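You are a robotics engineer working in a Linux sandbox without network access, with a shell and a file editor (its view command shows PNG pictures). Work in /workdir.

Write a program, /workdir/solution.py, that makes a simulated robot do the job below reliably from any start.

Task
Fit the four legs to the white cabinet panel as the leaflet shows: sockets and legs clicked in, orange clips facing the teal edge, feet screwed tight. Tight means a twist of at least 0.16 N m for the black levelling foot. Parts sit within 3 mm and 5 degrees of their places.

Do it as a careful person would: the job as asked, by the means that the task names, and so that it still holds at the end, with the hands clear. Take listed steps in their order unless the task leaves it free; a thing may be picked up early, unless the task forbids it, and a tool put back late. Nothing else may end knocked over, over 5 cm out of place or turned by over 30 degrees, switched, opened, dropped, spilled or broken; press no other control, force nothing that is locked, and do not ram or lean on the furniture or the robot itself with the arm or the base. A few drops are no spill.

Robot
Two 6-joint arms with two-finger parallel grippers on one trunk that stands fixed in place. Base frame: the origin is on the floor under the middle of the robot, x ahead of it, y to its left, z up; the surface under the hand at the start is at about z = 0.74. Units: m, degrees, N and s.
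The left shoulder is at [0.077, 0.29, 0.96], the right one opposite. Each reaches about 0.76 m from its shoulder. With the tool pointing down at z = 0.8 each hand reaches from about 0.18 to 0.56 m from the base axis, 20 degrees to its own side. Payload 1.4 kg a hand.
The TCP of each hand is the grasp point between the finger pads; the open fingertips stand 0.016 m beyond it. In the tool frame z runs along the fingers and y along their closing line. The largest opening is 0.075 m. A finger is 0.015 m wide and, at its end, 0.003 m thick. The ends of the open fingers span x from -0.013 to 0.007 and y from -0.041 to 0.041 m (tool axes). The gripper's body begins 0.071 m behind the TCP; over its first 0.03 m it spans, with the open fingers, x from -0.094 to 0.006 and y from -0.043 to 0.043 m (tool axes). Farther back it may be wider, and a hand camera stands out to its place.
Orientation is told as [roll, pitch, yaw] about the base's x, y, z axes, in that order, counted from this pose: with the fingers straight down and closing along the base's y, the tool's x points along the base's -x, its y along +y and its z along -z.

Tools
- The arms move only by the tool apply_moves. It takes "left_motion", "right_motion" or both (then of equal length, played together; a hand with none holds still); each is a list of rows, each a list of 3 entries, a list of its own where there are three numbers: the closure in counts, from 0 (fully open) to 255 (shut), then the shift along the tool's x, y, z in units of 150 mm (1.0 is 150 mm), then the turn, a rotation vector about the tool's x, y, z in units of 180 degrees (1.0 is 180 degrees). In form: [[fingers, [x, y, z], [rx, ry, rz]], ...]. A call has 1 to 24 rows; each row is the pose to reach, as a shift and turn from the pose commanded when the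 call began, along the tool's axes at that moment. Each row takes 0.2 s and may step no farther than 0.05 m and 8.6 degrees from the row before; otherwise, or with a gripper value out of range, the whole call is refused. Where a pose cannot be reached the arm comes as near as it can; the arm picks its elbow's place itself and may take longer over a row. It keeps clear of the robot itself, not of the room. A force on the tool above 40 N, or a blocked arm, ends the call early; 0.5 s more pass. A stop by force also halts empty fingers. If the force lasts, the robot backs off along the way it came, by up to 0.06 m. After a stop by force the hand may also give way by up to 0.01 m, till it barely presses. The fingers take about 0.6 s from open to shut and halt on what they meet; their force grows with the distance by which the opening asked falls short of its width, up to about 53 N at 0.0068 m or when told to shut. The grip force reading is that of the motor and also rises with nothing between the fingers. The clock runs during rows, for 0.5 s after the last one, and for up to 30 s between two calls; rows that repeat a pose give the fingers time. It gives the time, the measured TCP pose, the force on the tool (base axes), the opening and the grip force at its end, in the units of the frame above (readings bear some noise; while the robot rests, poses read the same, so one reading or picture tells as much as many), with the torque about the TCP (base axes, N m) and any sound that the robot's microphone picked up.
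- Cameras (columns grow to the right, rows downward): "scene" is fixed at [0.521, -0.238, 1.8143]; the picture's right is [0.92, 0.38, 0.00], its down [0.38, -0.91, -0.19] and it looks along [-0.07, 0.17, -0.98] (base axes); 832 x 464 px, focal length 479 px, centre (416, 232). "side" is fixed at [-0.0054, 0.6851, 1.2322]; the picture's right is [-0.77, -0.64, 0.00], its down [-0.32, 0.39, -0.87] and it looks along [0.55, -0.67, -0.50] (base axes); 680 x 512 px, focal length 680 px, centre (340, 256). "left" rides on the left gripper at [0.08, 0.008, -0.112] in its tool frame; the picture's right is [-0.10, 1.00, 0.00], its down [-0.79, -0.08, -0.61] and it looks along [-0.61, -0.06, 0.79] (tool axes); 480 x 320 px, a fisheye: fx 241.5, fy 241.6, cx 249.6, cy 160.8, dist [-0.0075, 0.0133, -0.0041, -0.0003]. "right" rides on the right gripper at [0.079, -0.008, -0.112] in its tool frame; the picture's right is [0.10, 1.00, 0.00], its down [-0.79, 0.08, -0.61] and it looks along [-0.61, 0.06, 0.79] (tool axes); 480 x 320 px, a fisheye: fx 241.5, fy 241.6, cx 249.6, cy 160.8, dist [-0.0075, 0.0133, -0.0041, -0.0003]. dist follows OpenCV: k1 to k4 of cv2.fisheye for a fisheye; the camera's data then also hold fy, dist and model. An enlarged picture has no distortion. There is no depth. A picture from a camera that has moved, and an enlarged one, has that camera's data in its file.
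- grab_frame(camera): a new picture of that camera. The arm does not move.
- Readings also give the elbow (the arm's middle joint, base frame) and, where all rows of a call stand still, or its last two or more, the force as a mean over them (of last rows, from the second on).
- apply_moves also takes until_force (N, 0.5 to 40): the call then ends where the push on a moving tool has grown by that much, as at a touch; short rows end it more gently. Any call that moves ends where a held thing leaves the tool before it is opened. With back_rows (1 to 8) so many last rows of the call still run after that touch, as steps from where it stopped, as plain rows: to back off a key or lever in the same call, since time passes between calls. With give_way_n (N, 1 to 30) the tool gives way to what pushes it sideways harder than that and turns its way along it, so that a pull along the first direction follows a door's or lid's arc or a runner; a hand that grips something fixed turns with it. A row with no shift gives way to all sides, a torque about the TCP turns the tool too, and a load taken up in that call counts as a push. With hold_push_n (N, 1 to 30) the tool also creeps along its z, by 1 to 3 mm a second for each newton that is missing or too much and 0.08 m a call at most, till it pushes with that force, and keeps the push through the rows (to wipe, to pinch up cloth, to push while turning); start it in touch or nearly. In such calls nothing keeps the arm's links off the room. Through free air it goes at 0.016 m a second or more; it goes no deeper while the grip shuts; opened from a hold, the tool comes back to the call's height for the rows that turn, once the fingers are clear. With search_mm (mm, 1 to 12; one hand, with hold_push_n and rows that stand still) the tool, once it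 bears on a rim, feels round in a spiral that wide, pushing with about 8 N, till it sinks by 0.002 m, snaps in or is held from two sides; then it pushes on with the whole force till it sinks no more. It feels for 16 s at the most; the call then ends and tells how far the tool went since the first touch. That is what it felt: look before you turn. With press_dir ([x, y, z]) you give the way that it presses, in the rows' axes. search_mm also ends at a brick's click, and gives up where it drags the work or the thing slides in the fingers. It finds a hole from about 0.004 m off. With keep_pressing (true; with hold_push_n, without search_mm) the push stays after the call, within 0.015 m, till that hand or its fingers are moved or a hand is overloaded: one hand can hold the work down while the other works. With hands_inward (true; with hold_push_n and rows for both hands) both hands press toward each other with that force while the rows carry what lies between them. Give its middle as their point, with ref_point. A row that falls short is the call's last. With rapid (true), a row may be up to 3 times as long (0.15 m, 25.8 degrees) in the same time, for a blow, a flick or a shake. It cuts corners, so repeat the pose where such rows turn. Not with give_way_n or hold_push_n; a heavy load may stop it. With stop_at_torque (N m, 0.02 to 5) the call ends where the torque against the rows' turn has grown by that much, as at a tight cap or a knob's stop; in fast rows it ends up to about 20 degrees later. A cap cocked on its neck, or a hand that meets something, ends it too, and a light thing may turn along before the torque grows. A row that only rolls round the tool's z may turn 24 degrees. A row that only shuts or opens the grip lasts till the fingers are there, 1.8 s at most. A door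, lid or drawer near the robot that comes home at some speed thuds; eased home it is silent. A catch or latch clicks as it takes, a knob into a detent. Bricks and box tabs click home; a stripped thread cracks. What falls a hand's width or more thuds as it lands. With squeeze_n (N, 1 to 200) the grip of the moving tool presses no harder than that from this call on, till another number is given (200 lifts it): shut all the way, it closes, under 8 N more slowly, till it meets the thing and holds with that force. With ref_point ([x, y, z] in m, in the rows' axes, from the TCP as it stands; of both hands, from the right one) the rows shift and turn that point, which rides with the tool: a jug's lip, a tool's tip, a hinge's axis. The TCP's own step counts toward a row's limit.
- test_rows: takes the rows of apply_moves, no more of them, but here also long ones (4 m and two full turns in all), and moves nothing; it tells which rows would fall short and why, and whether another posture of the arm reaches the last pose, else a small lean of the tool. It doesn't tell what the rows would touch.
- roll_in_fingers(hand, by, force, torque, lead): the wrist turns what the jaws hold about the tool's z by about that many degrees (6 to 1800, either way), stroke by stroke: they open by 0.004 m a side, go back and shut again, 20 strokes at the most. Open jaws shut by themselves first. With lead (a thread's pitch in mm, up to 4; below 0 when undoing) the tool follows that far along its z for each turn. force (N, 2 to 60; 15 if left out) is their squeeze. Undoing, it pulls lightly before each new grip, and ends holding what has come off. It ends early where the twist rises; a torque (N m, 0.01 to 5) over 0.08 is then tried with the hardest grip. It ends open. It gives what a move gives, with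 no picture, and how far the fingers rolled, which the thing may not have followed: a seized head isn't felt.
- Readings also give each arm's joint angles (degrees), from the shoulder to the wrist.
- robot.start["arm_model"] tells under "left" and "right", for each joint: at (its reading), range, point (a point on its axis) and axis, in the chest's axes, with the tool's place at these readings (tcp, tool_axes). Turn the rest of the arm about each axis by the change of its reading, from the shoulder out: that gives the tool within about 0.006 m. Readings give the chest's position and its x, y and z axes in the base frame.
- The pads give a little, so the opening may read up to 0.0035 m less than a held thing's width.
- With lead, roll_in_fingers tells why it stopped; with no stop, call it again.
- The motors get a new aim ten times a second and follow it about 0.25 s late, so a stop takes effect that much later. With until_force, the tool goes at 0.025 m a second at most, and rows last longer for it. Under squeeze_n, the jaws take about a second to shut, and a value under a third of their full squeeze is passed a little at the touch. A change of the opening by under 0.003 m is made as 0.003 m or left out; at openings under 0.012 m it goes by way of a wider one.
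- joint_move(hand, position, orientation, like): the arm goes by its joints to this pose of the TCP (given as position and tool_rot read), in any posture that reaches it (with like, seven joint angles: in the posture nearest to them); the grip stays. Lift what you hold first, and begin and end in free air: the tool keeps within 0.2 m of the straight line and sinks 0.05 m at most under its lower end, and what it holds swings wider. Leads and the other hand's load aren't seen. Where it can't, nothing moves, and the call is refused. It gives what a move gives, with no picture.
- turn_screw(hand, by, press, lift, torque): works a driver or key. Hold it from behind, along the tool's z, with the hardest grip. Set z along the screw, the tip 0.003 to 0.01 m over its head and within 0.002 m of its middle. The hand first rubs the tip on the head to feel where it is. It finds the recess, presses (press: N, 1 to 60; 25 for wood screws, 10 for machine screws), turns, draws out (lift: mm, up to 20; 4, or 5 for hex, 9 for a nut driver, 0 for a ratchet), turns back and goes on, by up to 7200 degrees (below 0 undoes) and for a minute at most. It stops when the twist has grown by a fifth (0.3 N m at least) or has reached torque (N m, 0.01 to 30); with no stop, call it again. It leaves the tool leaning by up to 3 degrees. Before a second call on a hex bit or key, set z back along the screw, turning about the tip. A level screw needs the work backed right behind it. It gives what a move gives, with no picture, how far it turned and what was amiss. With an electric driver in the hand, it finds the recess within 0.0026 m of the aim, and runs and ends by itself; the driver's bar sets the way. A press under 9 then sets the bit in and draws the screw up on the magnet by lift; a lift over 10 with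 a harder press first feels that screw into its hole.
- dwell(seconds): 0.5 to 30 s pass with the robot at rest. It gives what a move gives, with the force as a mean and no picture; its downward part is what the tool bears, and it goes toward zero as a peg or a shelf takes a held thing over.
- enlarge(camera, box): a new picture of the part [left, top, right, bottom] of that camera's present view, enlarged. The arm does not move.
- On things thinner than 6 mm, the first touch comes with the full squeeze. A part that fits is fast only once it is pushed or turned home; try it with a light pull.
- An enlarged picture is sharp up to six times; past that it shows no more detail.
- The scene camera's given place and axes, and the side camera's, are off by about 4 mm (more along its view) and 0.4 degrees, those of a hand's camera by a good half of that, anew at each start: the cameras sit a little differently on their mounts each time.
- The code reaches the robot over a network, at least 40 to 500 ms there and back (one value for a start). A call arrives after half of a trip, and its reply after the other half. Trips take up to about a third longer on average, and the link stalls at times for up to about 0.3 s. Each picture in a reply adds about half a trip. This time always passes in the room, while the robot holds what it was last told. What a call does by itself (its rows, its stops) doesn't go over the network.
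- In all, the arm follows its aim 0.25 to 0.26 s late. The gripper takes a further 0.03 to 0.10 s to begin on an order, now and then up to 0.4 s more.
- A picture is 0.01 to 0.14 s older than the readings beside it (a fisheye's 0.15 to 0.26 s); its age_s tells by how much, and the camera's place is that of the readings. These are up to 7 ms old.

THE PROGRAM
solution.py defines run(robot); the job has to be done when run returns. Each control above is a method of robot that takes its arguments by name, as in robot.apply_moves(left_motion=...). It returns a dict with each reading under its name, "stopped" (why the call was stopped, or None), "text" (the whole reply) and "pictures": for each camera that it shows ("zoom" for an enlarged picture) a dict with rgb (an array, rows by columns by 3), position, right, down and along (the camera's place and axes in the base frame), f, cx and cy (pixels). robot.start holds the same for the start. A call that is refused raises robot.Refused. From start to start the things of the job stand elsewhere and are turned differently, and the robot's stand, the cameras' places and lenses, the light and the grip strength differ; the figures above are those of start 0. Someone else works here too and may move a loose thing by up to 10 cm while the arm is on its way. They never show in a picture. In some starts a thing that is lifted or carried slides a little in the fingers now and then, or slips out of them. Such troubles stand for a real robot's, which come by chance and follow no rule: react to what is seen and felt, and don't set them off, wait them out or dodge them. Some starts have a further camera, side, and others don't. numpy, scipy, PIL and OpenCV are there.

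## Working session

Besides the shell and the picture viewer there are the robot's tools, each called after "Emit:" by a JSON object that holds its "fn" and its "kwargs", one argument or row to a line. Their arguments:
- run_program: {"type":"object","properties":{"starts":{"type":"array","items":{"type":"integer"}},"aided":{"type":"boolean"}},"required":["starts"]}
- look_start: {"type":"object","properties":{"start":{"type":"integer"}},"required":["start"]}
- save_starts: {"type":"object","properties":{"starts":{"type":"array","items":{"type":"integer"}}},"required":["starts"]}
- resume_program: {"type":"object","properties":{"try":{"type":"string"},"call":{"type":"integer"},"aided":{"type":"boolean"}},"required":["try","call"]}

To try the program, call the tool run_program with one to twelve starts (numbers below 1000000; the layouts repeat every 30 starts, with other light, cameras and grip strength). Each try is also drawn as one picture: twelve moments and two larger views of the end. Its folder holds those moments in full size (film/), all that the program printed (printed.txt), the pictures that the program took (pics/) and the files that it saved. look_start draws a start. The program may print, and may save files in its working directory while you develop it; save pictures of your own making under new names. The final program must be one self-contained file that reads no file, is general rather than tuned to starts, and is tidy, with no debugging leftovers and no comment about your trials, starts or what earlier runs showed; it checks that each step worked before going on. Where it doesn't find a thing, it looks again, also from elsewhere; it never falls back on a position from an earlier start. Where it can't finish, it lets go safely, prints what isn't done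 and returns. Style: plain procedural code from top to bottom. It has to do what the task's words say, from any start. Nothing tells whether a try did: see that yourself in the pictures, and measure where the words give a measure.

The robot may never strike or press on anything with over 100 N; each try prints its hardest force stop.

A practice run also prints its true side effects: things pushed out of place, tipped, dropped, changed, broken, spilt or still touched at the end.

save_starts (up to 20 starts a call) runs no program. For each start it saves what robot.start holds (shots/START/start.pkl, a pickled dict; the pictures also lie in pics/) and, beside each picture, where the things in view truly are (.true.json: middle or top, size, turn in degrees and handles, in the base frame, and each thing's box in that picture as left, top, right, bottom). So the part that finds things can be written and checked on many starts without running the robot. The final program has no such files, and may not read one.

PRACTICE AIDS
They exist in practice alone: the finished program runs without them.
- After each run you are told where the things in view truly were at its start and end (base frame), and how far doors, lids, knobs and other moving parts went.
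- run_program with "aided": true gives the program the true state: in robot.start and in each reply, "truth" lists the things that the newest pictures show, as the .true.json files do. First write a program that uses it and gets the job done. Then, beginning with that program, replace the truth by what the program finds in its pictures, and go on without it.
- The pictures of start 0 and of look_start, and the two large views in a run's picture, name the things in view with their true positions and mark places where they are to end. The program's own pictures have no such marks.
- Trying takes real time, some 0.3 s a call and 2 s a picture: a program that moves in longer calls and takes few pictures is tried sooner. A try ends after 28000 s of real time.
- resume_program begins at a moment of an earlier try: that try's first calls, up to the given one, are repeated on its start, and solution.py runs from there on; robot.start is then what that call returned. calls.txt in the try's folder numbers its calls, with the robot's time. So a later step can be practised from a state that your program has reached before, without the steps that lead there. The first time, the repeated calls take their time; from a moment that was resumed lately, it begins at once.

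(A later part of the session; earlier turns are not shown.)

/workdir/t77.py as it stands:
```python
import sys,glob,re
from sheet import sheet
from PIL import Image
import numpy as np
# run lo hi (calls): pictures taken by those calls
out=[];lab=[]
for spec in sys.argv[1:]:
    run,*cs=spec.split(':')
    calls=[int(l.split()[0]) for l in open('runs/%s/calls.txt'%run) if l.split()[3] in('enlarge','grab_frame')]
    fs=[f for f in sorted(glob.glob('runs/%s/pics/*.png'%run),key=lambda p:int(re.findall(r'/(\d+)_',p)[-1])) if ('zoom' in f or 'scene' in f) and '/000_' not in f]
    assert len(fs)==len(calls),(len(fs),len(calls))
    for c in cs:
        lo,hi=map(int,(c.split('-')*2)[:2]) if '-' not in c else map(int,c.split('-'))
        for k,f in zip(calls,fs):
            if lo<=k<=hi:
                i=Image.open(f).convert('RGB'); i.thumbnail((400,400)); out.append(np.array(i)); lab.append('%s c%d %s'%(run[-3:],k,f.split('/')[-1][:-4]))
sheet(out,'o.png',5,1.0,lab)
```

View /workdir/o.png

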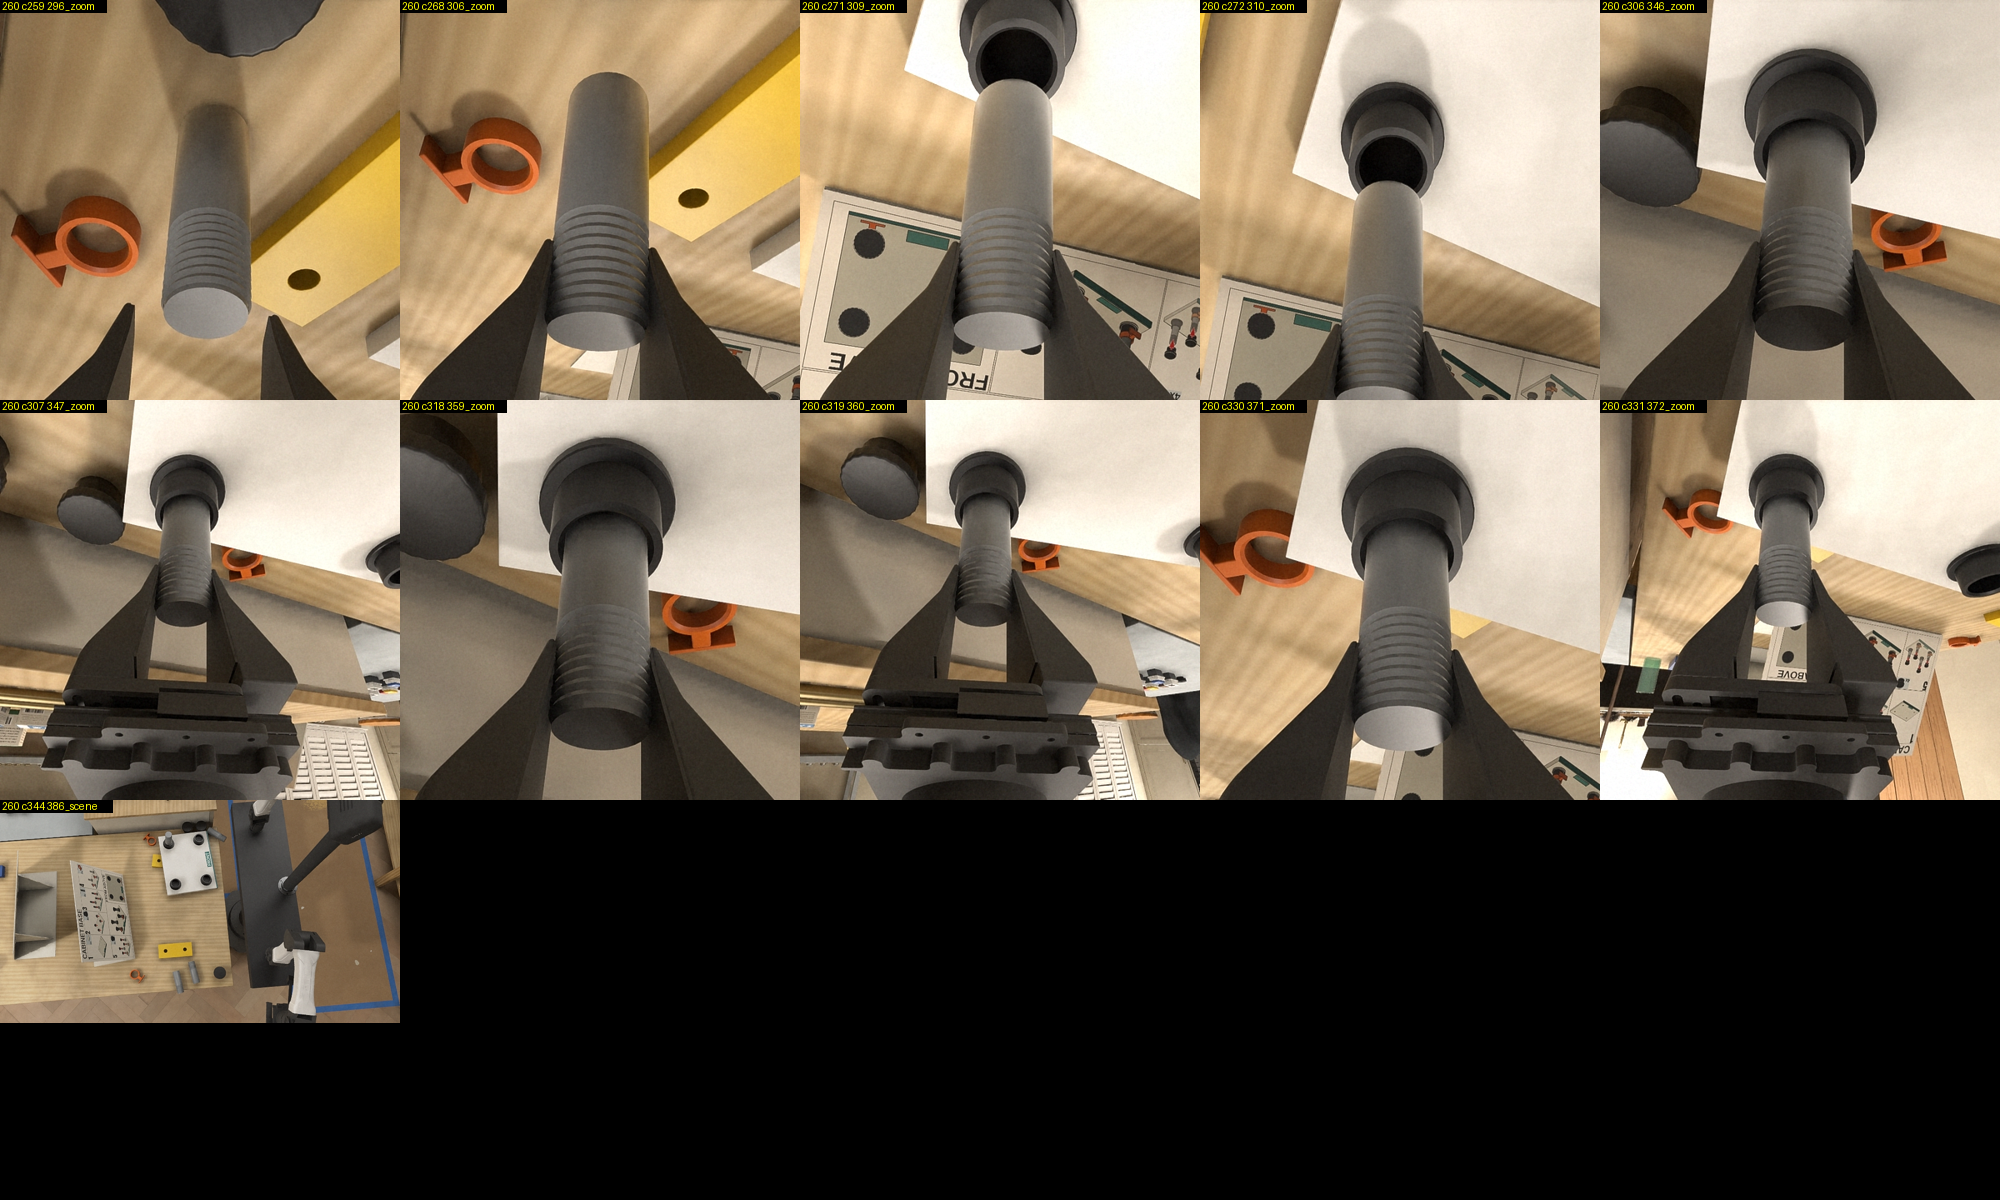

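```bash
cd /workdir && cat src/z_dev.py; cat mk.sh; cat lg.sh; python3 t77.py 071_start261:173-214
```

```text
# ================================================================ development only
import pickle, time, os, traceback
from PIL import Image
DEV = {"n": 0, "truth": {}, "t0": time.time()}
NAMES = {'socket': 'black leg socket', 'leg': 'grey cabinet leg', 'clip': 'orange plinth clip', 'foot': 'black levelling foot', 'panel': 'white cabinet panel'}
np.set_printoptions(precision=1, suppress=True, linewidth=200)
def log(*a):
    open("log.txt", "a").write(f"{DEV['n']} " + " ".join(str(x) for x in a) + "\n")
def hook(name):
    def deco(f):
        old = globals()[name]
        globals()[name] = lambda *a, **k: f(old, *a, **k)
    return deco
@hook("ask")
def _(old, control, **k):
    r = old(control, **k); DEV["n"] += 1
    if control == "dwell" and k["seconds"] > 0.6: log("   dwell")
    if "truth" in r and r.get("pictures"): DEV["truth"] = r["truth"]
    extra = [f"{a}: {v}" for a, v in r.items() if not a.startswith(('left_', 'right_', 'chest', 'time', 'text', 'truth', 'pictures', 'stopped', 'stops', 'taken')) and 'joints allow' not in a and 'times; it' not in a]
    if extra or r.get("stopped"): log("   !", r.get("stopped") or "", extra or "")
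    return r
def near_truth(kind, point):
    T = [t for t in DEV["truth"] if t["name"] == NAMES[kind]]
    return min(T, key=lambda t: length(np.array(t["centre"]) - point)) if T else None
def centre_of(part):
    return middle(part["kind"], part["pose"]) if part["kind"] != "clip" else carry(part["pose"], (0.009, 0, 0.008))
def versus(part):
    t = near_truth(part["kind"], centre_of(part))
    if not t: return ""
    return f"err{(centre_of(part) - t['centre'] - DEV.get('off', 0)) * 1000} tilt {tilt_of(part['pose']):.0f}/{t.get('tilt')}" + (
        f" head {wrap(heading(part['pose']) - (t['yaw'] - 90) * DEG) / DEG:.1f}" if part["kind"] == "clip" else "")
def keep(view, name, things):
    im = np.ascontiguousarray(view["rgb"].astype(np.uint8))
    if "open" in view: im[view["open"] < 0.5, 2] = 160
    for t in things:
        if t["kind"] in HEIGHT:
            for p in visible_edges(view, t["kind"], t["pose"], 0.002)[1]: cv2.circle(im, (int(p[0]), int(p[1])), 1, (0, 255, 0), -1)
    Image.fromarray(im).save(f"z_{DEV['n']:04d}_{name}.jpg", quality=88)
    if name != "survey":
        v = {k: x for k, x in view.items() if k not in ("grey", "panel", "clip")}; v["rgb"] = v["rgb"].astype(np.uint8); v["open"] = v["open"].astype(np.uint8)
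        pickle.dump((v, things, DEV["truth"], state()), open(f"z_{DEV['n']:04d}_{name}.pkl", "wb"))
def state():
    return {"JOB": {k: v for k, v in JOB.items() if k not in ("robot", "readings")}, "ARM": ARM, "off": DEV.get("off", 0), "n": DEV["n"],
            "readings": {k: v for k, v in JOB["readings"].items() if k not in ("pictures", "truth", "text")}}
@hook("hand_view")
def _(old, *a):
    DEV["view"] = old(*a)
    if DEV.get("calibrating"): DEV["calibrating"].append((dict(DEV["view"], rgb=DEV["view"]["rgb"].astype(np.uint8)), pickle.loads(pickle.dumps(state())), DEV["truth"]))
    return DEV["view"]
@hook("sharp_scene")
def _(old, *a):
    DEV["whole_truth"] = DEV["truth"]; DEV["view"] = old(*a); return DEV["view"]
@hook("fit")
def _(old, *a):
    r = old(*a); DEV.setdefault("fits", []).append(r); return r
@hook("survey")
def _(old):
    old(); DEV["truth"] = DEV["whole_truth"]; pickle.dump((DEV["truth"], state()), open(f"s_{DEV['n']:04d}.pkl", "wb"))
    t = near_truth("panel", 0)
    if t: DEV["off"] = (carry(JOB["panel"]["pose"], (0.003, 0, 0)) - t["centre"]) * (1, 1, 0)
    log("survey", "".join(sorted(p["kind"][0] for p in JOB["loose"])), "panel", JOB["panel"]["pose"][:2, 3] * 1000, round(heading(JOB["panel"]["pose"]) / DEG, 1), "off", DEV.get("off", 0) * 1000)
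    keep(DEV["view"], "survey", JOB["loose"] + JOB["fitted"] + [JOB["panel"]])
@hook("solve_errors")
def _(old, hand, sights):
    r = old(hand, sights); DEV["cal"] = r; return r
@hook("calibrate")
def _(old, hand):
    DEV["calibrating"] = [hand]
    try: old(hand)
    finally: log("calibrate", hand, DEV.get("cal", 0) * 1000); pickle.dump(DEV.pop("calibrating"), open(f"cal_{DEV['n']:04d}.pkl", "wb"))
@hook("match")
def _(old, *a):
    DEV["match"] = old(*a); return DEV["match"]
@hook("look_at")
def _(old, hand, part):
    before = dict(part)
    try: old(hand, part)
    finally:
        m = DEV["match"]; log("  look_at", f"share {m['share']:.2f} found {m['outline']:.0f} moved", (centre_of(m) - centre_of(before)) * 1000, f"{np.arccos(np.clip(m['pose'][:3,2]@before['pose'][:3,2],-1,1))/DEG:.0f}deg", versus(m)); keep(DEV["view"], "at", [m])
@hook("look_in_hand")
def _(old, hand, *a):
    before = held_part(hand); DEV["fits"] = []; r = old(hand, *a); m = min(DEV["fits"], key=lambda f: np.abs(f["pose"] - held_part(hand)["pose"]).sum()); R = tool_pose(hand)[:3, :3]
    log("  in_hand", f"share {m['share']:.2f} found {m['outline']:.0f} moved", R.T @ (centre_of(m) - centre_of(before)) * 1000, R.T @ vector_of(m["pose"] @ inverse(before["pose"]))[3:] / DEG, versus(m))
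    if len(DEV["fits"]) > 300:
        w = max(DEV["fits"][45:405], key=lambda f: f["merit"]); log("     wide", f"{w['share']:.2f} {w['outline']} m{w['merit']:.0f} swing {np.arccos(w['pose'][:3,2]@before['pose'][:3,2])/DEG:.0f} near m{max(f['merit'] for f in DEV['fits'][:45]):.0f} m{DEV['fits'][405]['merit'] if len(DEV['fits']) > 405 else 0:.0f}")
    keep(DEV["view"], "hand", [m]); return r
@hook("look_at_hole")
def _(old, hand, hole, *a):
    DEV["fits"] = []
    try: return old(hand, hole, *a)
    finally:
        if len(DEV["fits"]) > 1 and DEV["fits"][1]["kind"] == "panel": log("  narrow", DEV["fits"].pop(0)["outline"])
        m = DEV["fits"][0]; d = carry(m["pose"], HOLES[hole]) - carry(JOB["panel"]["pose"], HOLES[hole])
        log("  at_hole", f"share {m['share']:.2f} found {m['outline']:.0f} moved", d * 1000, vector_of(m["pose"] @ inverse(JOB["panel"]["pose"]))[3:] / DEG,
            *[f"| {p['kind']} {p['share']:.2f} {p['outline']:.0f} top {(carry(inverse(m['pose']), carry(p['pose'], HEIGHT[p['kind']] * UP)) - HOLES[hole] - (SEAT[p['kind']] + HEIGHT[p['kind']]) * UP) * 1000} tilt {tilt_of(inverse(m['pose']) @ p['pose']):.1f}" for p in DEV["fits"][1:]])
        keep(DEV["view"], "hole", DEV["fits"][1:] + [m])
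@hook("choose")
def _(old, kind, hole):
    p = old(kind, hole)
    if not p: return p
    log(" plan", p["hand"], f"{p['cost']:.1f}", middle(kind, p["part"]["pose"]) * 1000, f"tilt {tilt_of(p['part']['pose']):.0f}", f"drag {p['stroke'][:2]*1000} top {p['fingertip'] is not None} tool tilt {np.arccos(-p['tool'][2,2])/DEG:.0f}" if "stroke" in p else f"stage {p['spot']['pose'][:2,3]*1000}" if "spot" in p else ""); return p
@hook("steer")
def _(old, hand, tool, *a):
    n = DEV["n"]; old(hand, tool, *a)
    if DEV.get("verbose"): log("    steer", DEV["n"] - n, (tool_pose(hand)[:3, 3] - tool[:3, 3]) * 1000, f"{apart(tool_pose(hand), tool)[1] / DEG:.1f}deg lag", (ARM[hand]["aim"] - read_angles(hand)) / DEG)
@hook("set_fingers")
def _(old, hand, gap):
    n = DEV["n"]; old(hand, gap)
    if gap == 0 and DEV["n"] > n and gap_of(hand) > 0.002 and not DEV.get("screwing"): log("  shut", gap_of(hand), f"tilt {np.arccos(-tool_pose(hand)[2,2])/DEG:.0f}")
@hook("enters")
def _(old, hand, tool):
    r = old(hand, tool); log("  enters", r, (tool_pose(hand)[:3, 3] - tool[:3, 3]) * 1000, f"tilt {np.arccos(-tool[2,2])/DEG:.0f}"); return r
@hook("sinks")
def _(old, hand, tool, snaps):
    r = old(hand, tool, snaps); log("  sinks", r, (tool_pose(hand)[:3, 3] - tool[:3, 3]) * 1000); return r
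@hook("look_at_clip")
def _(old, hand, clip):
    DEV["fits"] = []
    try: return old(hand, clip)
    finally:
        if len(DEV["fits"]) > 1 and DEV["fits"][1]["kind"] == "panel": DEV["fits"].pop(0)
        m = max(DEV["fits"][1:] or DEV["fits"], key=lambda f: f["merit"]); P = DEV["fits"][0]
        log("  at_clip", f"panel {P['share']:.2f} {P['outline']} clip {m['share']:.2f} {m['outline']} askew {heading(inverse(P['pose']) @ m['pose']) / DEG:.1f}", (carry(inverse(P["pose"]), m["pose"][:3, 3]) - HOLES[clip["hole"]]) * 1000, versus(m))
        keep(DEV["view"], "clip", [m, P])
@hook("parts_in")
def _(old, view, known):
    r = old(view, known)
    if "on_camera" in view: log("  search", [(p["kind"], (middle(p["kind"], p["pose"]) * 1000).round().tolist(), round(p["share"], 2)) for p in r]); keep(view, "search", r)
    return r
@hook("pushing")
def _(old, hand, tool, forces, *a):
    log("   push", max(forces), (tool_pose(hand)[:3, 3] - DEV.get("press", tool)[:3, 3]) * 1000); return old(hand, tool, forces, *a)
@hook("press")
def _(old, hand, tool, *a):
    DEV["press"] = tool
    try: return old(hand, tool, *a)
    finally: DEV.pop("press"); log("   pressed", (tool_pose(hand)[:3, 3] - tool[:3, 3]) * 1000, f"tilt {np.arccos(-tool[2,2])/DEG:.0f}")
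@hook("drive")
def _(old, hand, *a, **k):
    start = tool_pose(hand); r = old(hand, *a, **k)
    if "stop_at_torque" in k: log("   stroke", f"{-vector_of(tool_pose(hand) @ inverse(start))[5] / DEG:.0f}", "z", round(tool_pose(hand)[2, 3] * 1000, 1), "T", reading(hand, "torque")[2], "F", reading(hand, "wrist_force"))
    return r
@hook("screw_tight")
def _(old, foot):
    DEV["screwing"] = True
    try: old(foot)
    finally: DEV["screwing"] = False; log("  turned", round(foot.get("turned", 0) / DEG))
@hook("persist")
def _(old, step, *a):
    def logged(*a):
        log("STEP", a, "t", round(time.time() - DEV["t0"]))
        pickle.dump(state(), open(f"state_{DEV['n']:04d}.pkl", "wb"))
        if DEV["n"] >= DEV.get("stop", 1e9): raise KeyboardInterrupt
        step(*a)
    return old(logged, *a)
def print(*a):
    log("PRINT", *a); tb = traceback.format_exc().strip().split("\n")
    if len(tb) > 2: log("      via", " > ".join(l.split(" in ")[-1] for l in tb if l.strip().startswith("File") and l.split(" in ")[-1] not in ("_", "<lambda>", "logged")))
    import builtins; builtins.print(DEV["n"], *a)
@hook("run")
def _(old, robot):
    try:
        if not DEV.get("resume") and "script" in DEV:
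            begin(robot); persist(calibrate_arms); survey(); return DEV["script"]()
        if not DEV.get("resume"): return old(robot)
        S = pickle.load(open(DEV["resume"], "rb")); S = S[-1] if isinstance(S, tuple) else S; JOB.update(S["JOB"], robot=robot, readings=S["readings"]); ARM.update(S["ARM"]); [a["held"].setdefault("like", a["held"]["kind"]) for a in ARM.values() if a["held"]]; [(p.setdefault("presses", 0), p.setdefault("turned", 0.0)) for p in JOB["fitted"]]; DEV.update(off=S["off"], n=S["n"])
        if DEV.get("survey"): survey()
        if "script" in DEV: return DEV["script"]()
        todo = [s for s in fitting_order() if not any((p["kind"], p["hole"]) == s and p.get("fast") for p in JOB["fitted"])]
        while todo and persist(fit_part, *todo[0]): todo.pop(0)
        if not todo: persist(check_clips)
        persist(leave)
    except KeyboardInterrupt: pass
    finally: log("END t", round(time.time() - DEV["t0"]))
#!/bin/bash
# mk.sh [python lines]: dev build;  mk.sh final: plain build
cd /workdir
if [ "$1" = final ]; then cat src/[a-y]_*.py > solution.py; else cat src/[a-z]_*.py > solution.py; echo "$1" >> solution.py; fi
python -c "import ast;ast.parse(open('solution.py').read())" && wc -l solution.py
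#!/bin/bash
# lg.sh run [from] [to]
grep -v "   push\|dwell" /workdir/runs/$1/log.txt | awk -v a=${2:-0} -v b=${3:-99999} '$1>=a && $1<=b' | sed 's/the commanded pose is now the measured one//; s/  */ /g; s/\[ /[/g' | cut -c1-170
```

View /workdir/o.png

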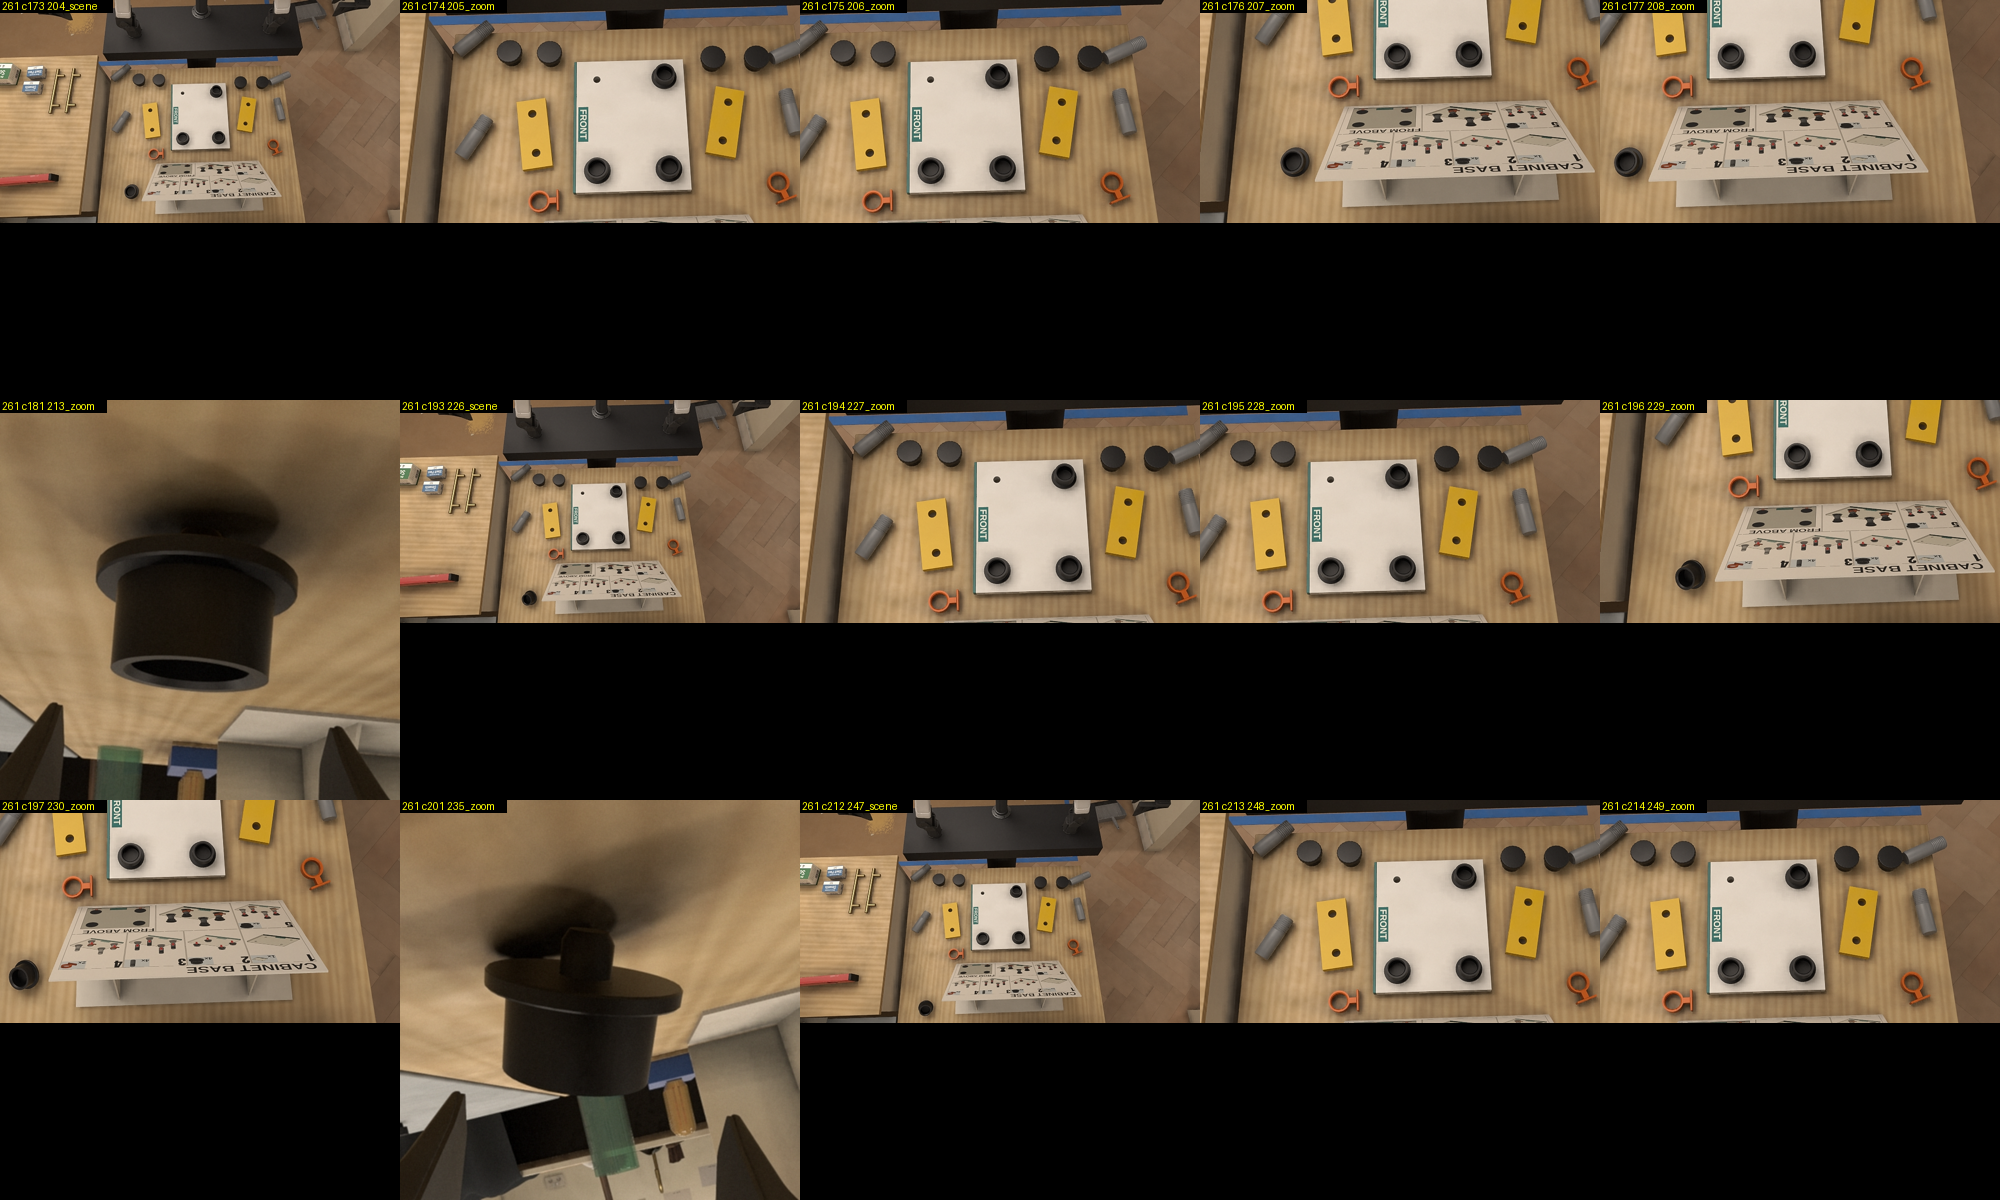

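```bash
cd /workdir && ./mk.sh 'DEV.update(verbose=1, stop=330)'
```

```text
2337 solution.py
```

Emit:
{"fn": "run_program", "kwargs": {
  "starts": [260,261],
  "aided": true
}}

```text
start 260: the program ran to its end; ended at 650 s after 355 calls; force stops 0; side effects: none; picture: runs/072_start260/film.png
truly, at the start (base frame, m): white cabinet panel middle [0.462, 0.03, 0.749], turned -91.0 degrees; orange plinth clip middle [0.67, 0.338, 0.748], turned -129.0 degrees; orange plinth clip middle [0.575, -0.326, 0.748], turned 45.0 degrees; black leg socket middle [0.274, 0.253, 0.76], turned 154.0 degrees; grey cabinet leg middle [0.481, 0.382, 0.756], turned -170.0 degrees; black levelling foot middle [0.282, -0.085, 0.757], turned 56.0 degrees; black leg socket middle [0.689, -0.245, 0.76], turned 6.0 degrees; grey cabinet leg middle [0.295, -0.206, 0.756], turned -69.0 degrees; black levelling foot middle [0.417, -0.316, 0.757], turned 6.0 degrees; black leg socket middle [0.575, 0.351, 0.76], turned 85.0 degrees; grey cabinet leg middle [0.407, 0.344, 0.756], turned -168.0 degrees; black levelling foot middle [0.29, 0.356, 0.757], turned 69.0 degrees; black leg socket middle [0.602, -0.197, 0.76], turned -176.0 degrees; grey cabinet leg middle [0.491, -0.289, 0.79], turned -85.0 degrees; black levelling foot middle [0.316, -0.309, 0.757], turned -133.0 degrees; socket rack middle [0.485, 0.237, 0.748], turned -90.0 degrees
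truly, at the end (base frame, m): white cabinet panel middle [0.462, 0.031, 0.749], turned -92.0 degrees; orange plinth clip middle [0.67, 0.338, 0.748], turned -129.0 degrees; orange plinth clip middle [0.575, -0.326, 0.748], turned 45.0 degrees; black leg socket middle [0.536, -0.077, 0.766], turned 167.0 degrees; grey cabinet leg middle [0.543, 0.133, 0.813], turned 78.0 degrees; black levelling foot middle [0.282, -0.085, 0.757], turned 56.0 degrees; black leg socket middle [0.386, -0.072, 0.766], turned 99.0 degrees; grey cabinet leg middle [0.295, -0.206, 0.756], turned -69.0 degrees; black levelling foot middle [0.417, -0.316, 0.757], turned 6.0 degrees; black leg socket middle [0.543, 0.133, 0.766], turned 58.0 degrees; grey cabinet leg middle [0.386, -0.072, 0.813], turned 138.0 degrees; black levelling foot middle [0.29, 0.356, 0.757], turned 69.0 degrees; black leg socket middle [0.393, 0.138, 0.766], turned -174.0 degrees; grey cabinet leg middle [0.536, -0.077, 0.813], turned -60.0 degrees; black levelling foot middle [0.316, -0.309, 0.757], turned -133.0 degrees; shelf pin box middle [0.324, -0.618, 0.903], turned -86.0 degrees
83 Setback: the socket is not where it was.

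start 261: the program ran to its end; ended at 773 s after 359 calls; force stops 0; side effects: none; picture: runs/072_start261/film.png
truly, at the start (base frame, m): white cabinet panel middle [0.422, -0.025, 0.749], turned 0.0 degrees; orange plinth clip middle [0.57, 0.284, 0.748], turned 109.0 degrees; orange plinth clip middle [0.585, -0.209, 0.748], turned -178.0 degrees; black leg socket middle [0.387, 0.25, 0.76], turned -49.0 degrees; grey cabinet leg middle [0.407, 0.326, 0.756], turned -86.0 degrees; black levelling foot middle [0.276, 0.165, 0.757], turned 87.0 degrees; black leg socket middle [0.393, -0.239, 0.764], turned -83.0 degrees; grey cabinet leg middle [0.203, -0.38, 0.756], turned -137.0 degrees; black levelling foot middle [0.252, -0.202, 0.757], turned -161.0 degrees; black leg socket middle [0.467, 0.172, 0.764], turned -103.0 degrees; grey cabinet leg middle [0.257, 0.347, 0.756], turned -60.0 degrees; black levelling foot middle [0.279, 0.263, 0.757], turned -61.0 degrees; black leg socket middle [0.732, -0.301, 0.76], turned -20.0 degrees; grey cabinet leg middle [0.442, -0.362, 0.756], turned 59.0 degrees; black levelling foot middle [0.247, -0.293, 0.757], turned -122.0 degrees; socket rack middle [0.424, 0.182, 0.748], turned -103.0 degrees
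truly, at the end (base frame, m): white cabinet panel middle [0.421, -0.025, 0.749], turned 0.0 degrees; orange plinth clip middle [0.57, 0.284, 0.748], turned 109.0 degrees; orange plinth clip middle [0.585, -0.209, 0.748], turned -178.0 degrees; black leg socket middle [0.316, 0.053, 0.766], turned -102.0 degrees; grey cabinet leg middle [0.526, 0.053, 0.813], turned -141.0 degrees; black levelling foot middle [0.276, 0.165, 0.757], turned 87.0 degrees; black leg socket middle [0.526, -0.097, 0.766], turned -48.0 degrees; grey cabinet leg middle [0.212, -0.371, 0.756], turned 44.0 degrees; black levelling foot middle [0.252, -0.202, 0.757], turned -161.0 degrees; black leg socket middle [0.527, 0.053, 0.766], turned -49.0 degrees; grey cabinet leg middle [0.257, 0.347, 0.756], turned -60.0 degrees; black levelling foot middle [0.279, 0.263, 0.757], turned -61.0 degrees; black leg socket middle [0.316, -0.097, 0.767], turned 64.0 degrees; grey cabinet leg middle [0.442, -0.362, 0.756], turned 59.0 degrees; black levelling foot middle [0.247, -0.293, 0.757], turned -122.0 degrees; shelf pin box middle [0.274, -0.668, 0.903], turned -86.0 degrees
272 Setback: the right arm stopped: right hand out of reach, approached as far as the arm can.
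284 Setback: the leg is not where it was.
```

```bash
cd /workdir; ./lg.sh 072_start260 225 330 | grep -v steer | head -70; echo; ./lg.sh 072_start261 70 240 | grep -A22 "plan right.* \[73[0-9]" | head -60
```

```text
227 look_at share 0.79 found 137 moved [-0.8 1.8 -0.9] 1deg err[-2.2 1.7 -1. ] tilt 1/0
233 shut 0.031 tilt 22
236 in_hand share 0.98 found 99 moved [0.1 -0.8 -2. ] [-0.5 -1.5 0.2] err[-2.4 -0.4 0. ] tilt 1/0
239 in_hand share 0.96 found 97 moved [-0.8 0.3 0.5] [0.1 0.9 -0. ] err[-0.1 2.2 -1.5] tilt 1/1
240 at_hole share 1.00 found 81 moved [-1.4 0.7 -0.1] [-0.1 0.1 0. ] | socket 1.00 80 top [0.7 0.7 2. ] tilt 0.6
247 enters True [-0.4 -0.1 -6. ] tilt 22
248 sinks True [1.3 1.2 -1.1]
255 at_hole share 1.00 found 82 moved [0.1 -1.4 -0.3] [-0. 0.2 -0.1] | leg 0.80 154 top [0.8 1.1 1.5] tilt 1.0
263 ! ['heard: snap']
263 pressed [-2.1 -0.9 -2.6] tilt 30
270 survey ccfffflll panel [462.3 19.1] 178.1 off [-2.7 -11.8 0. ]
270 STEP ('leg', 0) t 609
270 plan left 1.2 [479. 370.5 754.9] tilt 90 
274 look_at share 0.90 found 154 moved [0.6 -2. 0.4] 1deg err[1.4 -1.7 -0.8] tilt 89/90
280 shut 0.0304 tilt 22
283 in_hand share 0.98 found 58 moved [-1.3 -1.1 0.1] [0. -0.3 0. ] err[1.1 -0.1 -0. ] tilt 89/90
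287 in_hand share 1.00 found 58 moved [-1.5 -0. 2.1] [-0.1 -1.2 -0.1] err[1.2 -3. -4.5] tilt 2/2
289 narrow 1
289 at_hole share 1.00 found 139 moved [-1.4 -0.9 -1.7] [-0.3 0.5 -0.5] | socket 1.00 21 top [-0.5 0.2 0.1] tilt 0.3
293 enters True [-1.1 -0.5 -10.7] tilt 69
294 sinks True [0.3 0.1 -1.5]
301 at_hole share 1.00 found 75 moved [-1.1 -2.2 -0.2] [0.1 0.1 -0.1] | leg 0.83 155 top [0.8 -0.9 2. ] tilt 1.1
305 ! ['heard: snap']
305 pressed [-0.6 1.7 -4.2] tilt 25
312 survey ccffffll panel [462.2 19.2] 178.1 off [-2.8 -11.7 0. ]
312 STEP ('leg', 3) t 706
312 plan left 1.4 [405.1 333.4 755.5] tilt 89 
316 look_at share 0.94 found 151 moved [-0.9 -0. -0.2] 2deg err[-0. 1.1 -0.6] tilt 88/90
320 shut 0.0308 tilt 13
323 in_hand share 0.94 found 100 moved [1.1 -0.4 -1.2] [-0.2 2.6 1.1] err[0. 0.5 1.3] tilt 90/90
328 in_hand share 0.93 found 100 moved [0.2 -0. 0.2] [0.1 -0.1 -0.2] err[-4.8 1.6 1.7] tilt 1/1
328 wide 0.98 101 m48 swing 3 near m48 m43
329 at_hole share 0.97 found 57 moved [-0.8 -1.6 0.7] [-0.3 0.2 0.1] | socket 0.64 86 top [1.8 -0.8 1.2] tilt 1.7

172 plan right 4.2 [732.8 -297.4 761.6] tilt 1 
176 look_at share 0.91 found 128 moved [-0.4 -1.5 -1.2] 0deg err[-0.9 -3.1 0.5] tilt 1/0
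177 steer 1 [0.7 -0. -1.5] 0.2deg lag [-0.2 0.7 -0.6 0.2 -0.4 -0.2]
178 steer 1 [0.5 -0.3 -0. ] 0.3deg lag [-0.2 -0.1 1.2 -0.9 -0.6 -0.3]
179 shut 0.041 tilt 51
182 steer 3 [-1.1 -0.4 7. ] 0.6deg lag [-0. 1.3 -2.5 0.7 -0.2 -0.3]
183 steer 1 [-2.2 0.4 -6.9] 0.9deg lag [-0. -1. 0.4 -0.7 0. -0.2]
184 in_hand share 0.90 found 92 moved [-10.2 -1.1 9.6] [1.1 -1.6 -1.5] err[2.6 -4.6 0. ] tilt 2/2
187 in_hand share 0.90 found 140 moved [0. 0.1 1. ] [0. 2.1 0. ] err[2. 2.1 -1.6] tilt 3/2
188 at_hole share 1.00 found 132 moved [2.8 1. -1. ] [0.2 -0.2 0.3]
189 steer 1 [-1. -0.7 -1. ] 0.5deg lag [-0.3 0.5 0.1 -1. -0.8 -0.1]
191 enters True [1.5 -2.3 -5.7] tilt 53
194 ! ['heard: snap']
194 pressed [1. -1. -1.5] tilt 53
194 sinks True [1. -1. -1.5]
197 steer 1 [0.5 0.1 -0.2] 0.4deg lag [-0. -0.3 -0.4 0.6 0.1 -0.2]
205 survey ccffffffllll panel [423.1 -16.9] -90.4 off [1.1 5.1 0. ]
205 STEP ('leg', 1) t 529
205 plan right 11.6 [203.2 -374.1 755.3] tilt 89 drag [23.5 21.7] top True tool tilt 1
209 look_at share 0.87 found 150 moved [-1.6 -3.4 -1.9] 1deg err[-2.4 -2.6 -2.6] tilt 89/90
212 steer 1 [-0.2 0.7 -0.4] 0.3deg lag [-0.2 0.2 0.3 -0.6 0.4 -0.2]
213 steer 1 [-0.9 -0.6 -0.7] 0.3deg lag [0.1 0.4 -0. -0.3 0.3 0.2]
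220 steer 1 [2.3 0.5 -0.4] 0.3deg lag [-0. -0.6 -0.1 0.5 0.4 0.1]
```

```bash
cd /workdir && cat t9.py | head -30; ls runs/072_start261 | grep -E "017|018"; python3 sheet.py o.png 3 0.8 runs/072_start261/z_0176_at.jpg runs/072_start261/z_0184_hand.jpg runs/072_start261/z_0187_hand.jpg; cat src/b_shapes.py
```

```text
exec(open('/workdir/offl.py').read())
np.set_printoptions(precision=1)
def load(f):
    v,things,T,S=pickle.load(open(f,'rb')); JOB.update(S['JOB'],readings=S['readings']); ARM.update(S['ARM']); v=dict(big(v),open=v['open'].astype(np.float32)); return v,things,T,S
if __name__=='__main__':
  for f,hole,H in (('025_start0/z_0069',0,(530,75)),('025_start0/z_0111',0,(530,75)),('025_start0/z_0230',0,(530,75)),('025_start0/z_0268',1,(530,-135)),('020_start0/z_0145',2,(380,75)),('020_start0/z_0246',3,(380,-135))):
    v,things,T,S=load(f'runs/{f}_hole.pkl'); hand=[h for h in HANDS if ARM[h]['held']][0]
    part=held_part(hand); hide(v,[]); r=fit(v,'socket',part['pose'],(0.01,0.01,0.01,0.2,0.2,0.2),(0.003,0.002,0.001,0.001))
    t,_=true_of(T,part); true=np.array(t['centre'])*1000-(*H,758); c=middle('socket',r['pose']); ray=unit(c-v['pose'][:3,3])
    hide(v,[part]+JOB['loose']+JOB['fitted']); p=fit(v,'panel',things[-1]['pose'],(0.02,0.02,0.02,0.1,0.1,0.1),(0.003,0.002,0.001,0.001))
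    h0=carry(things[-1]['pose'],HOLES[hole]); h1=carry(p['pose'],HOLES[hole])
    print(f,'ray',ray,'same pic vs hand pic',(c-middle('socket',part['pose']))*1000,'rel err',(c-h0)*1000-true,'free panel',(h1-h0)*1000, vector_of(p['pose']@inverse(JOB['panel']['pose']))[3:]/DEG)
s_0172.pkl
state_0172.pkl
z_0172_survey.jpg
z_0176_at.jpg
z_0176_at.pkl
z_0184_hand.jpg
z_0184_hand.pkl
z_0187_hand.jpg
z_0187_hand.pkl
z_0188_hole.jpg
z_0188_hole.pkl


# ---------------------------------------------------------------- shapes

# Tubes round the z axis: inner radius, outer radius, bottom, top. Boxes: two opposite corners.
TUBES = {
    "socket": [(0, 0.0073, 0, 0.012), (0, 0.0275, 0.012, 0.016), (0.0175, 0.0217, 0.016, 0.040)],
    "leg": [(0, 0.016, 0, 0.064), (0, 0.0155, 0.064, 0.100)],
    "clip": [(0.0168, 0.022, 0, 0.016)],
    "foot": [(0.0168, 0.021, 0, 0.024), (0, 0.0278, 0.024, 0.034)],
    "shoulder": [(0, 0.06, -0.1, 0.065)],
    "mast": [(0, 0.06, 0.8, 1.8)],
}
BOXES = {
    "clip": [((0.021, -0.006, 0, 0.036, 0.006, 0.016)), ((0.036, -0.022, 0, 0.040, 0.022, 0.016))],
    "panel": [(-0.12, -0.15, -0.018, 0.126, 0.15, 0)],
    "rack": [(-0.032, -0.078, -0.016, 0.032, 0.078, 0)],
    "leaflet": [(0, -0.21, -0.02, 0.3, 0.21, 0)],
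    "beam": [(-0.08, -0.43, 0.80, 0.165, 0.43, 0.872)],
    "table": [(-2, -2, -1, 2, 2, 0)],
    "cabinet": [(0.1, -1, -0.5, 1.2, -0.015, 0.185)],
}
BODY = [{"kind": "beam", "pose": np.eye(4)}, {"kind": "mast", "pose": np.eye(4)}] + [
    {"kind": "shoulder", "pose": shift(*SHOULDER[hand])} for hand in HANDS]
HEIGHT = {"socket": 0.040, "leg": 0.100, "clip": 0.016, "foot": 0.034, "panel": 0, "beam": 0.872}
NEEDED = {"socket": 4, "leg": 4, "clip": 2, "foot": 4}
PITCH = 0.004
# The tilts at which a part can come to rest, and at which it may lean on something after a fall.
RESTS = {"socket": (0, 29, 104, 180), "leg": (90, 0), "clip": (0,), "foot": (0, 74, 180)}
LEANS = {"socket": range(15, 180, 25), "leg": (65, 78, 102, 115), "clip": (-20, 20), "foot": range(15, 180, 25)}
# The panel's frame lies in the middle of its white top, with x toward the teal edge.
PANEL_TOP = TABLE + 0.018
HOLES = np.array([(x, y, 0) for x in (-0.075, 0.075) for y in (-0.105, 0.105)])
# Corners of a finger in the tool frame: x, z and its thickness there.
FINGER = ((0.008, 0.018, 0.003), (-0.009, 0.018, 0.003), (0.008, -0.072, 0.024), (-0.094, -0.052, 0.024))
FINGERTIP = np.array([(x, y, 0.016) for x in (-0.008, 0.007) for y in (-0.003, 0.003)])
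GRIPPER_BOXES = ((-0.096, -0.047, -0.097, 0.008, 0.047, -0.069), (-0.076, -0.032, -0.15, -0.012, 0.032, -0.097))
CAMERA_TILT = 38 * DEG


def circle(radius, z, count):
    angles = np.arange(count) * 2 * np.pi / count
    return np.stack([radius * np.cos(angles), radius * np.sin(angles), np.full(count, z)], -1)


def box_corners(box):
    return np.array([(box[i], box[j], box[k]) for i in (0, 3) for j in (1, 4) for k in (2, 5)])


def hull_points(kind, count=12):
    """Points that span a thing."""
    rings = [circle(outer, z, count) for _, outer, *ends in TUBES.get(kind, []) for z in ends]
    return np.concatenate(rings + [box_corners(box) for box in BOXES.get(kind, [])])


def outline(thing):
    return carry(thing["pose"], hull_points(thing["kind"]))


def middle(kind, pose):
    return carry(pose, (0, 0, HEIGHT[kind] / 2))


def distance(kind, points):
    """How far points in a thing's own frame lie outside it."""
    radius, z = np.hypot(points[..., 0], points[..., 1]), points[..., 2]
    excesses = [np.stack([np.maximum(radius - outer, (inner or -1) - radius), np.maximum(low - z, z - high)], -1)
                for inner, outer, low, high in TUBES.get(kind, [])]
    excesses += [np.maximum(np.array(box[:3]) - points, points - box[3:]) for box in BOXES.get(kind, [])]
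    return np.min([length(np.maximum(excess, 0)) + np.minimum(excess.max(-1), 0) for excess in excesses], 0)


def first_hit(kind, eye, rays):
    """How far unit rays from the eye go till they meet a thing, in its own frame."""
    rays = np.where(np.abs(rays) < 1e-9, 1e-9, rays)
    flat = (rays[:, :2] ** 2).sum(1)
    nearest = -rays[:, :2] @ eye[:2] / flat
    passing = eye[:2] @ eye[:2] - nearest**2 * flat
    hits = []
    for inner, outer, low, high in TUBES.get(kind, []):
        bore, body = (np.sqrt(np.maximum(radius**2 - passing, 0) / flat) for radius in (inner, outer - 5e-5))
        ends = (np.array([[low + 5e-5], [high - 5e-5]]) - eye[2]) / rays[:, 2]
        enter, leave = np.maximum(ends.min(0), nearest - body), np.minimum(ends.max(0), nearest + body)
        enter = np.where(np.abs(enter - nearest) < bore, nearest + bore, enter)
        hits.append(np.where(enter < leave, enter, np.inf))
    for box in BOXES.get(kind, []):
        ends = (np.reshape(box, (2, 1, 3)) + [[[5e-5]], [[-5e-5]]] - eye) / rays
        enter, leave = ends.min(0).max(1), ends.max(0).min(1)
        hits.append(np.where(enter < leave, enter, np.inf))
    return np.min(hits, 0)


def lines(ends, spacing):
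    """Points and directions along straight edges."""
    points, ways = [], []
    for start, end in np.array(ends, float).reshape(-1, 2, 3):
        count = max(int(length(end - start) / spacing), 1)
        points.append(start + (end - start) * (np.arange(count)[:, None] + 0.5) / count)
        ways.append(np.tile(unit(end - start), (count, 1)))
    return points, ways


def edges(kind, eye, spacing):
    """Points and directions along a thing's sharp edges and, as seen from the eye, its round sides."""
    if kind == "panel":
        corners = [(-0.12, -0.15, 0), (0.12, -0.15, 0), (0.12, 0.15, 0), (-0.12, 0.15, 0)]
        points, ways = lines([(corners[k - 1], corners[k]) for k in range(4)], spacing)
        ring = circle(0.0077, 0, 20)
        return points + [hole + ring for hole in HOLES], ways + [unit(np.cross(ring, UP))] * 4
    ends, rings = [], []
    for inner, outer, low, high in TUBES.get(kind, []):
        rings += [circle(radius, z, int(2 * np.pi * radius / spacing))
                  for radius in (inner, outer) for z in (low, high)
                  if radius and not any(other[1] > outer and z in other[2:] for other in TUBES[kind])]
        for side in (-1, 1):
            angle = np.arctan2(eye[1], eye[0]) + side * np.arccos(outer / max(length(eye[:2]), outer))
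            ends += [(outer * np.cos(angle), outer * np.sin(angle), z) for z in (low, high)]
    for box in BOXES.get(kind, []):
        corners = box_corners(box)
        ends += [corners[n] for k in range(8) for bit in (1, 2, 4) if not k & bit for n in (k, k + bit)]
    points, ways = lines(ends, spacing)
    return points + rings, ways + [unit(np.cross(UP, ring)) for ring in rings]
```

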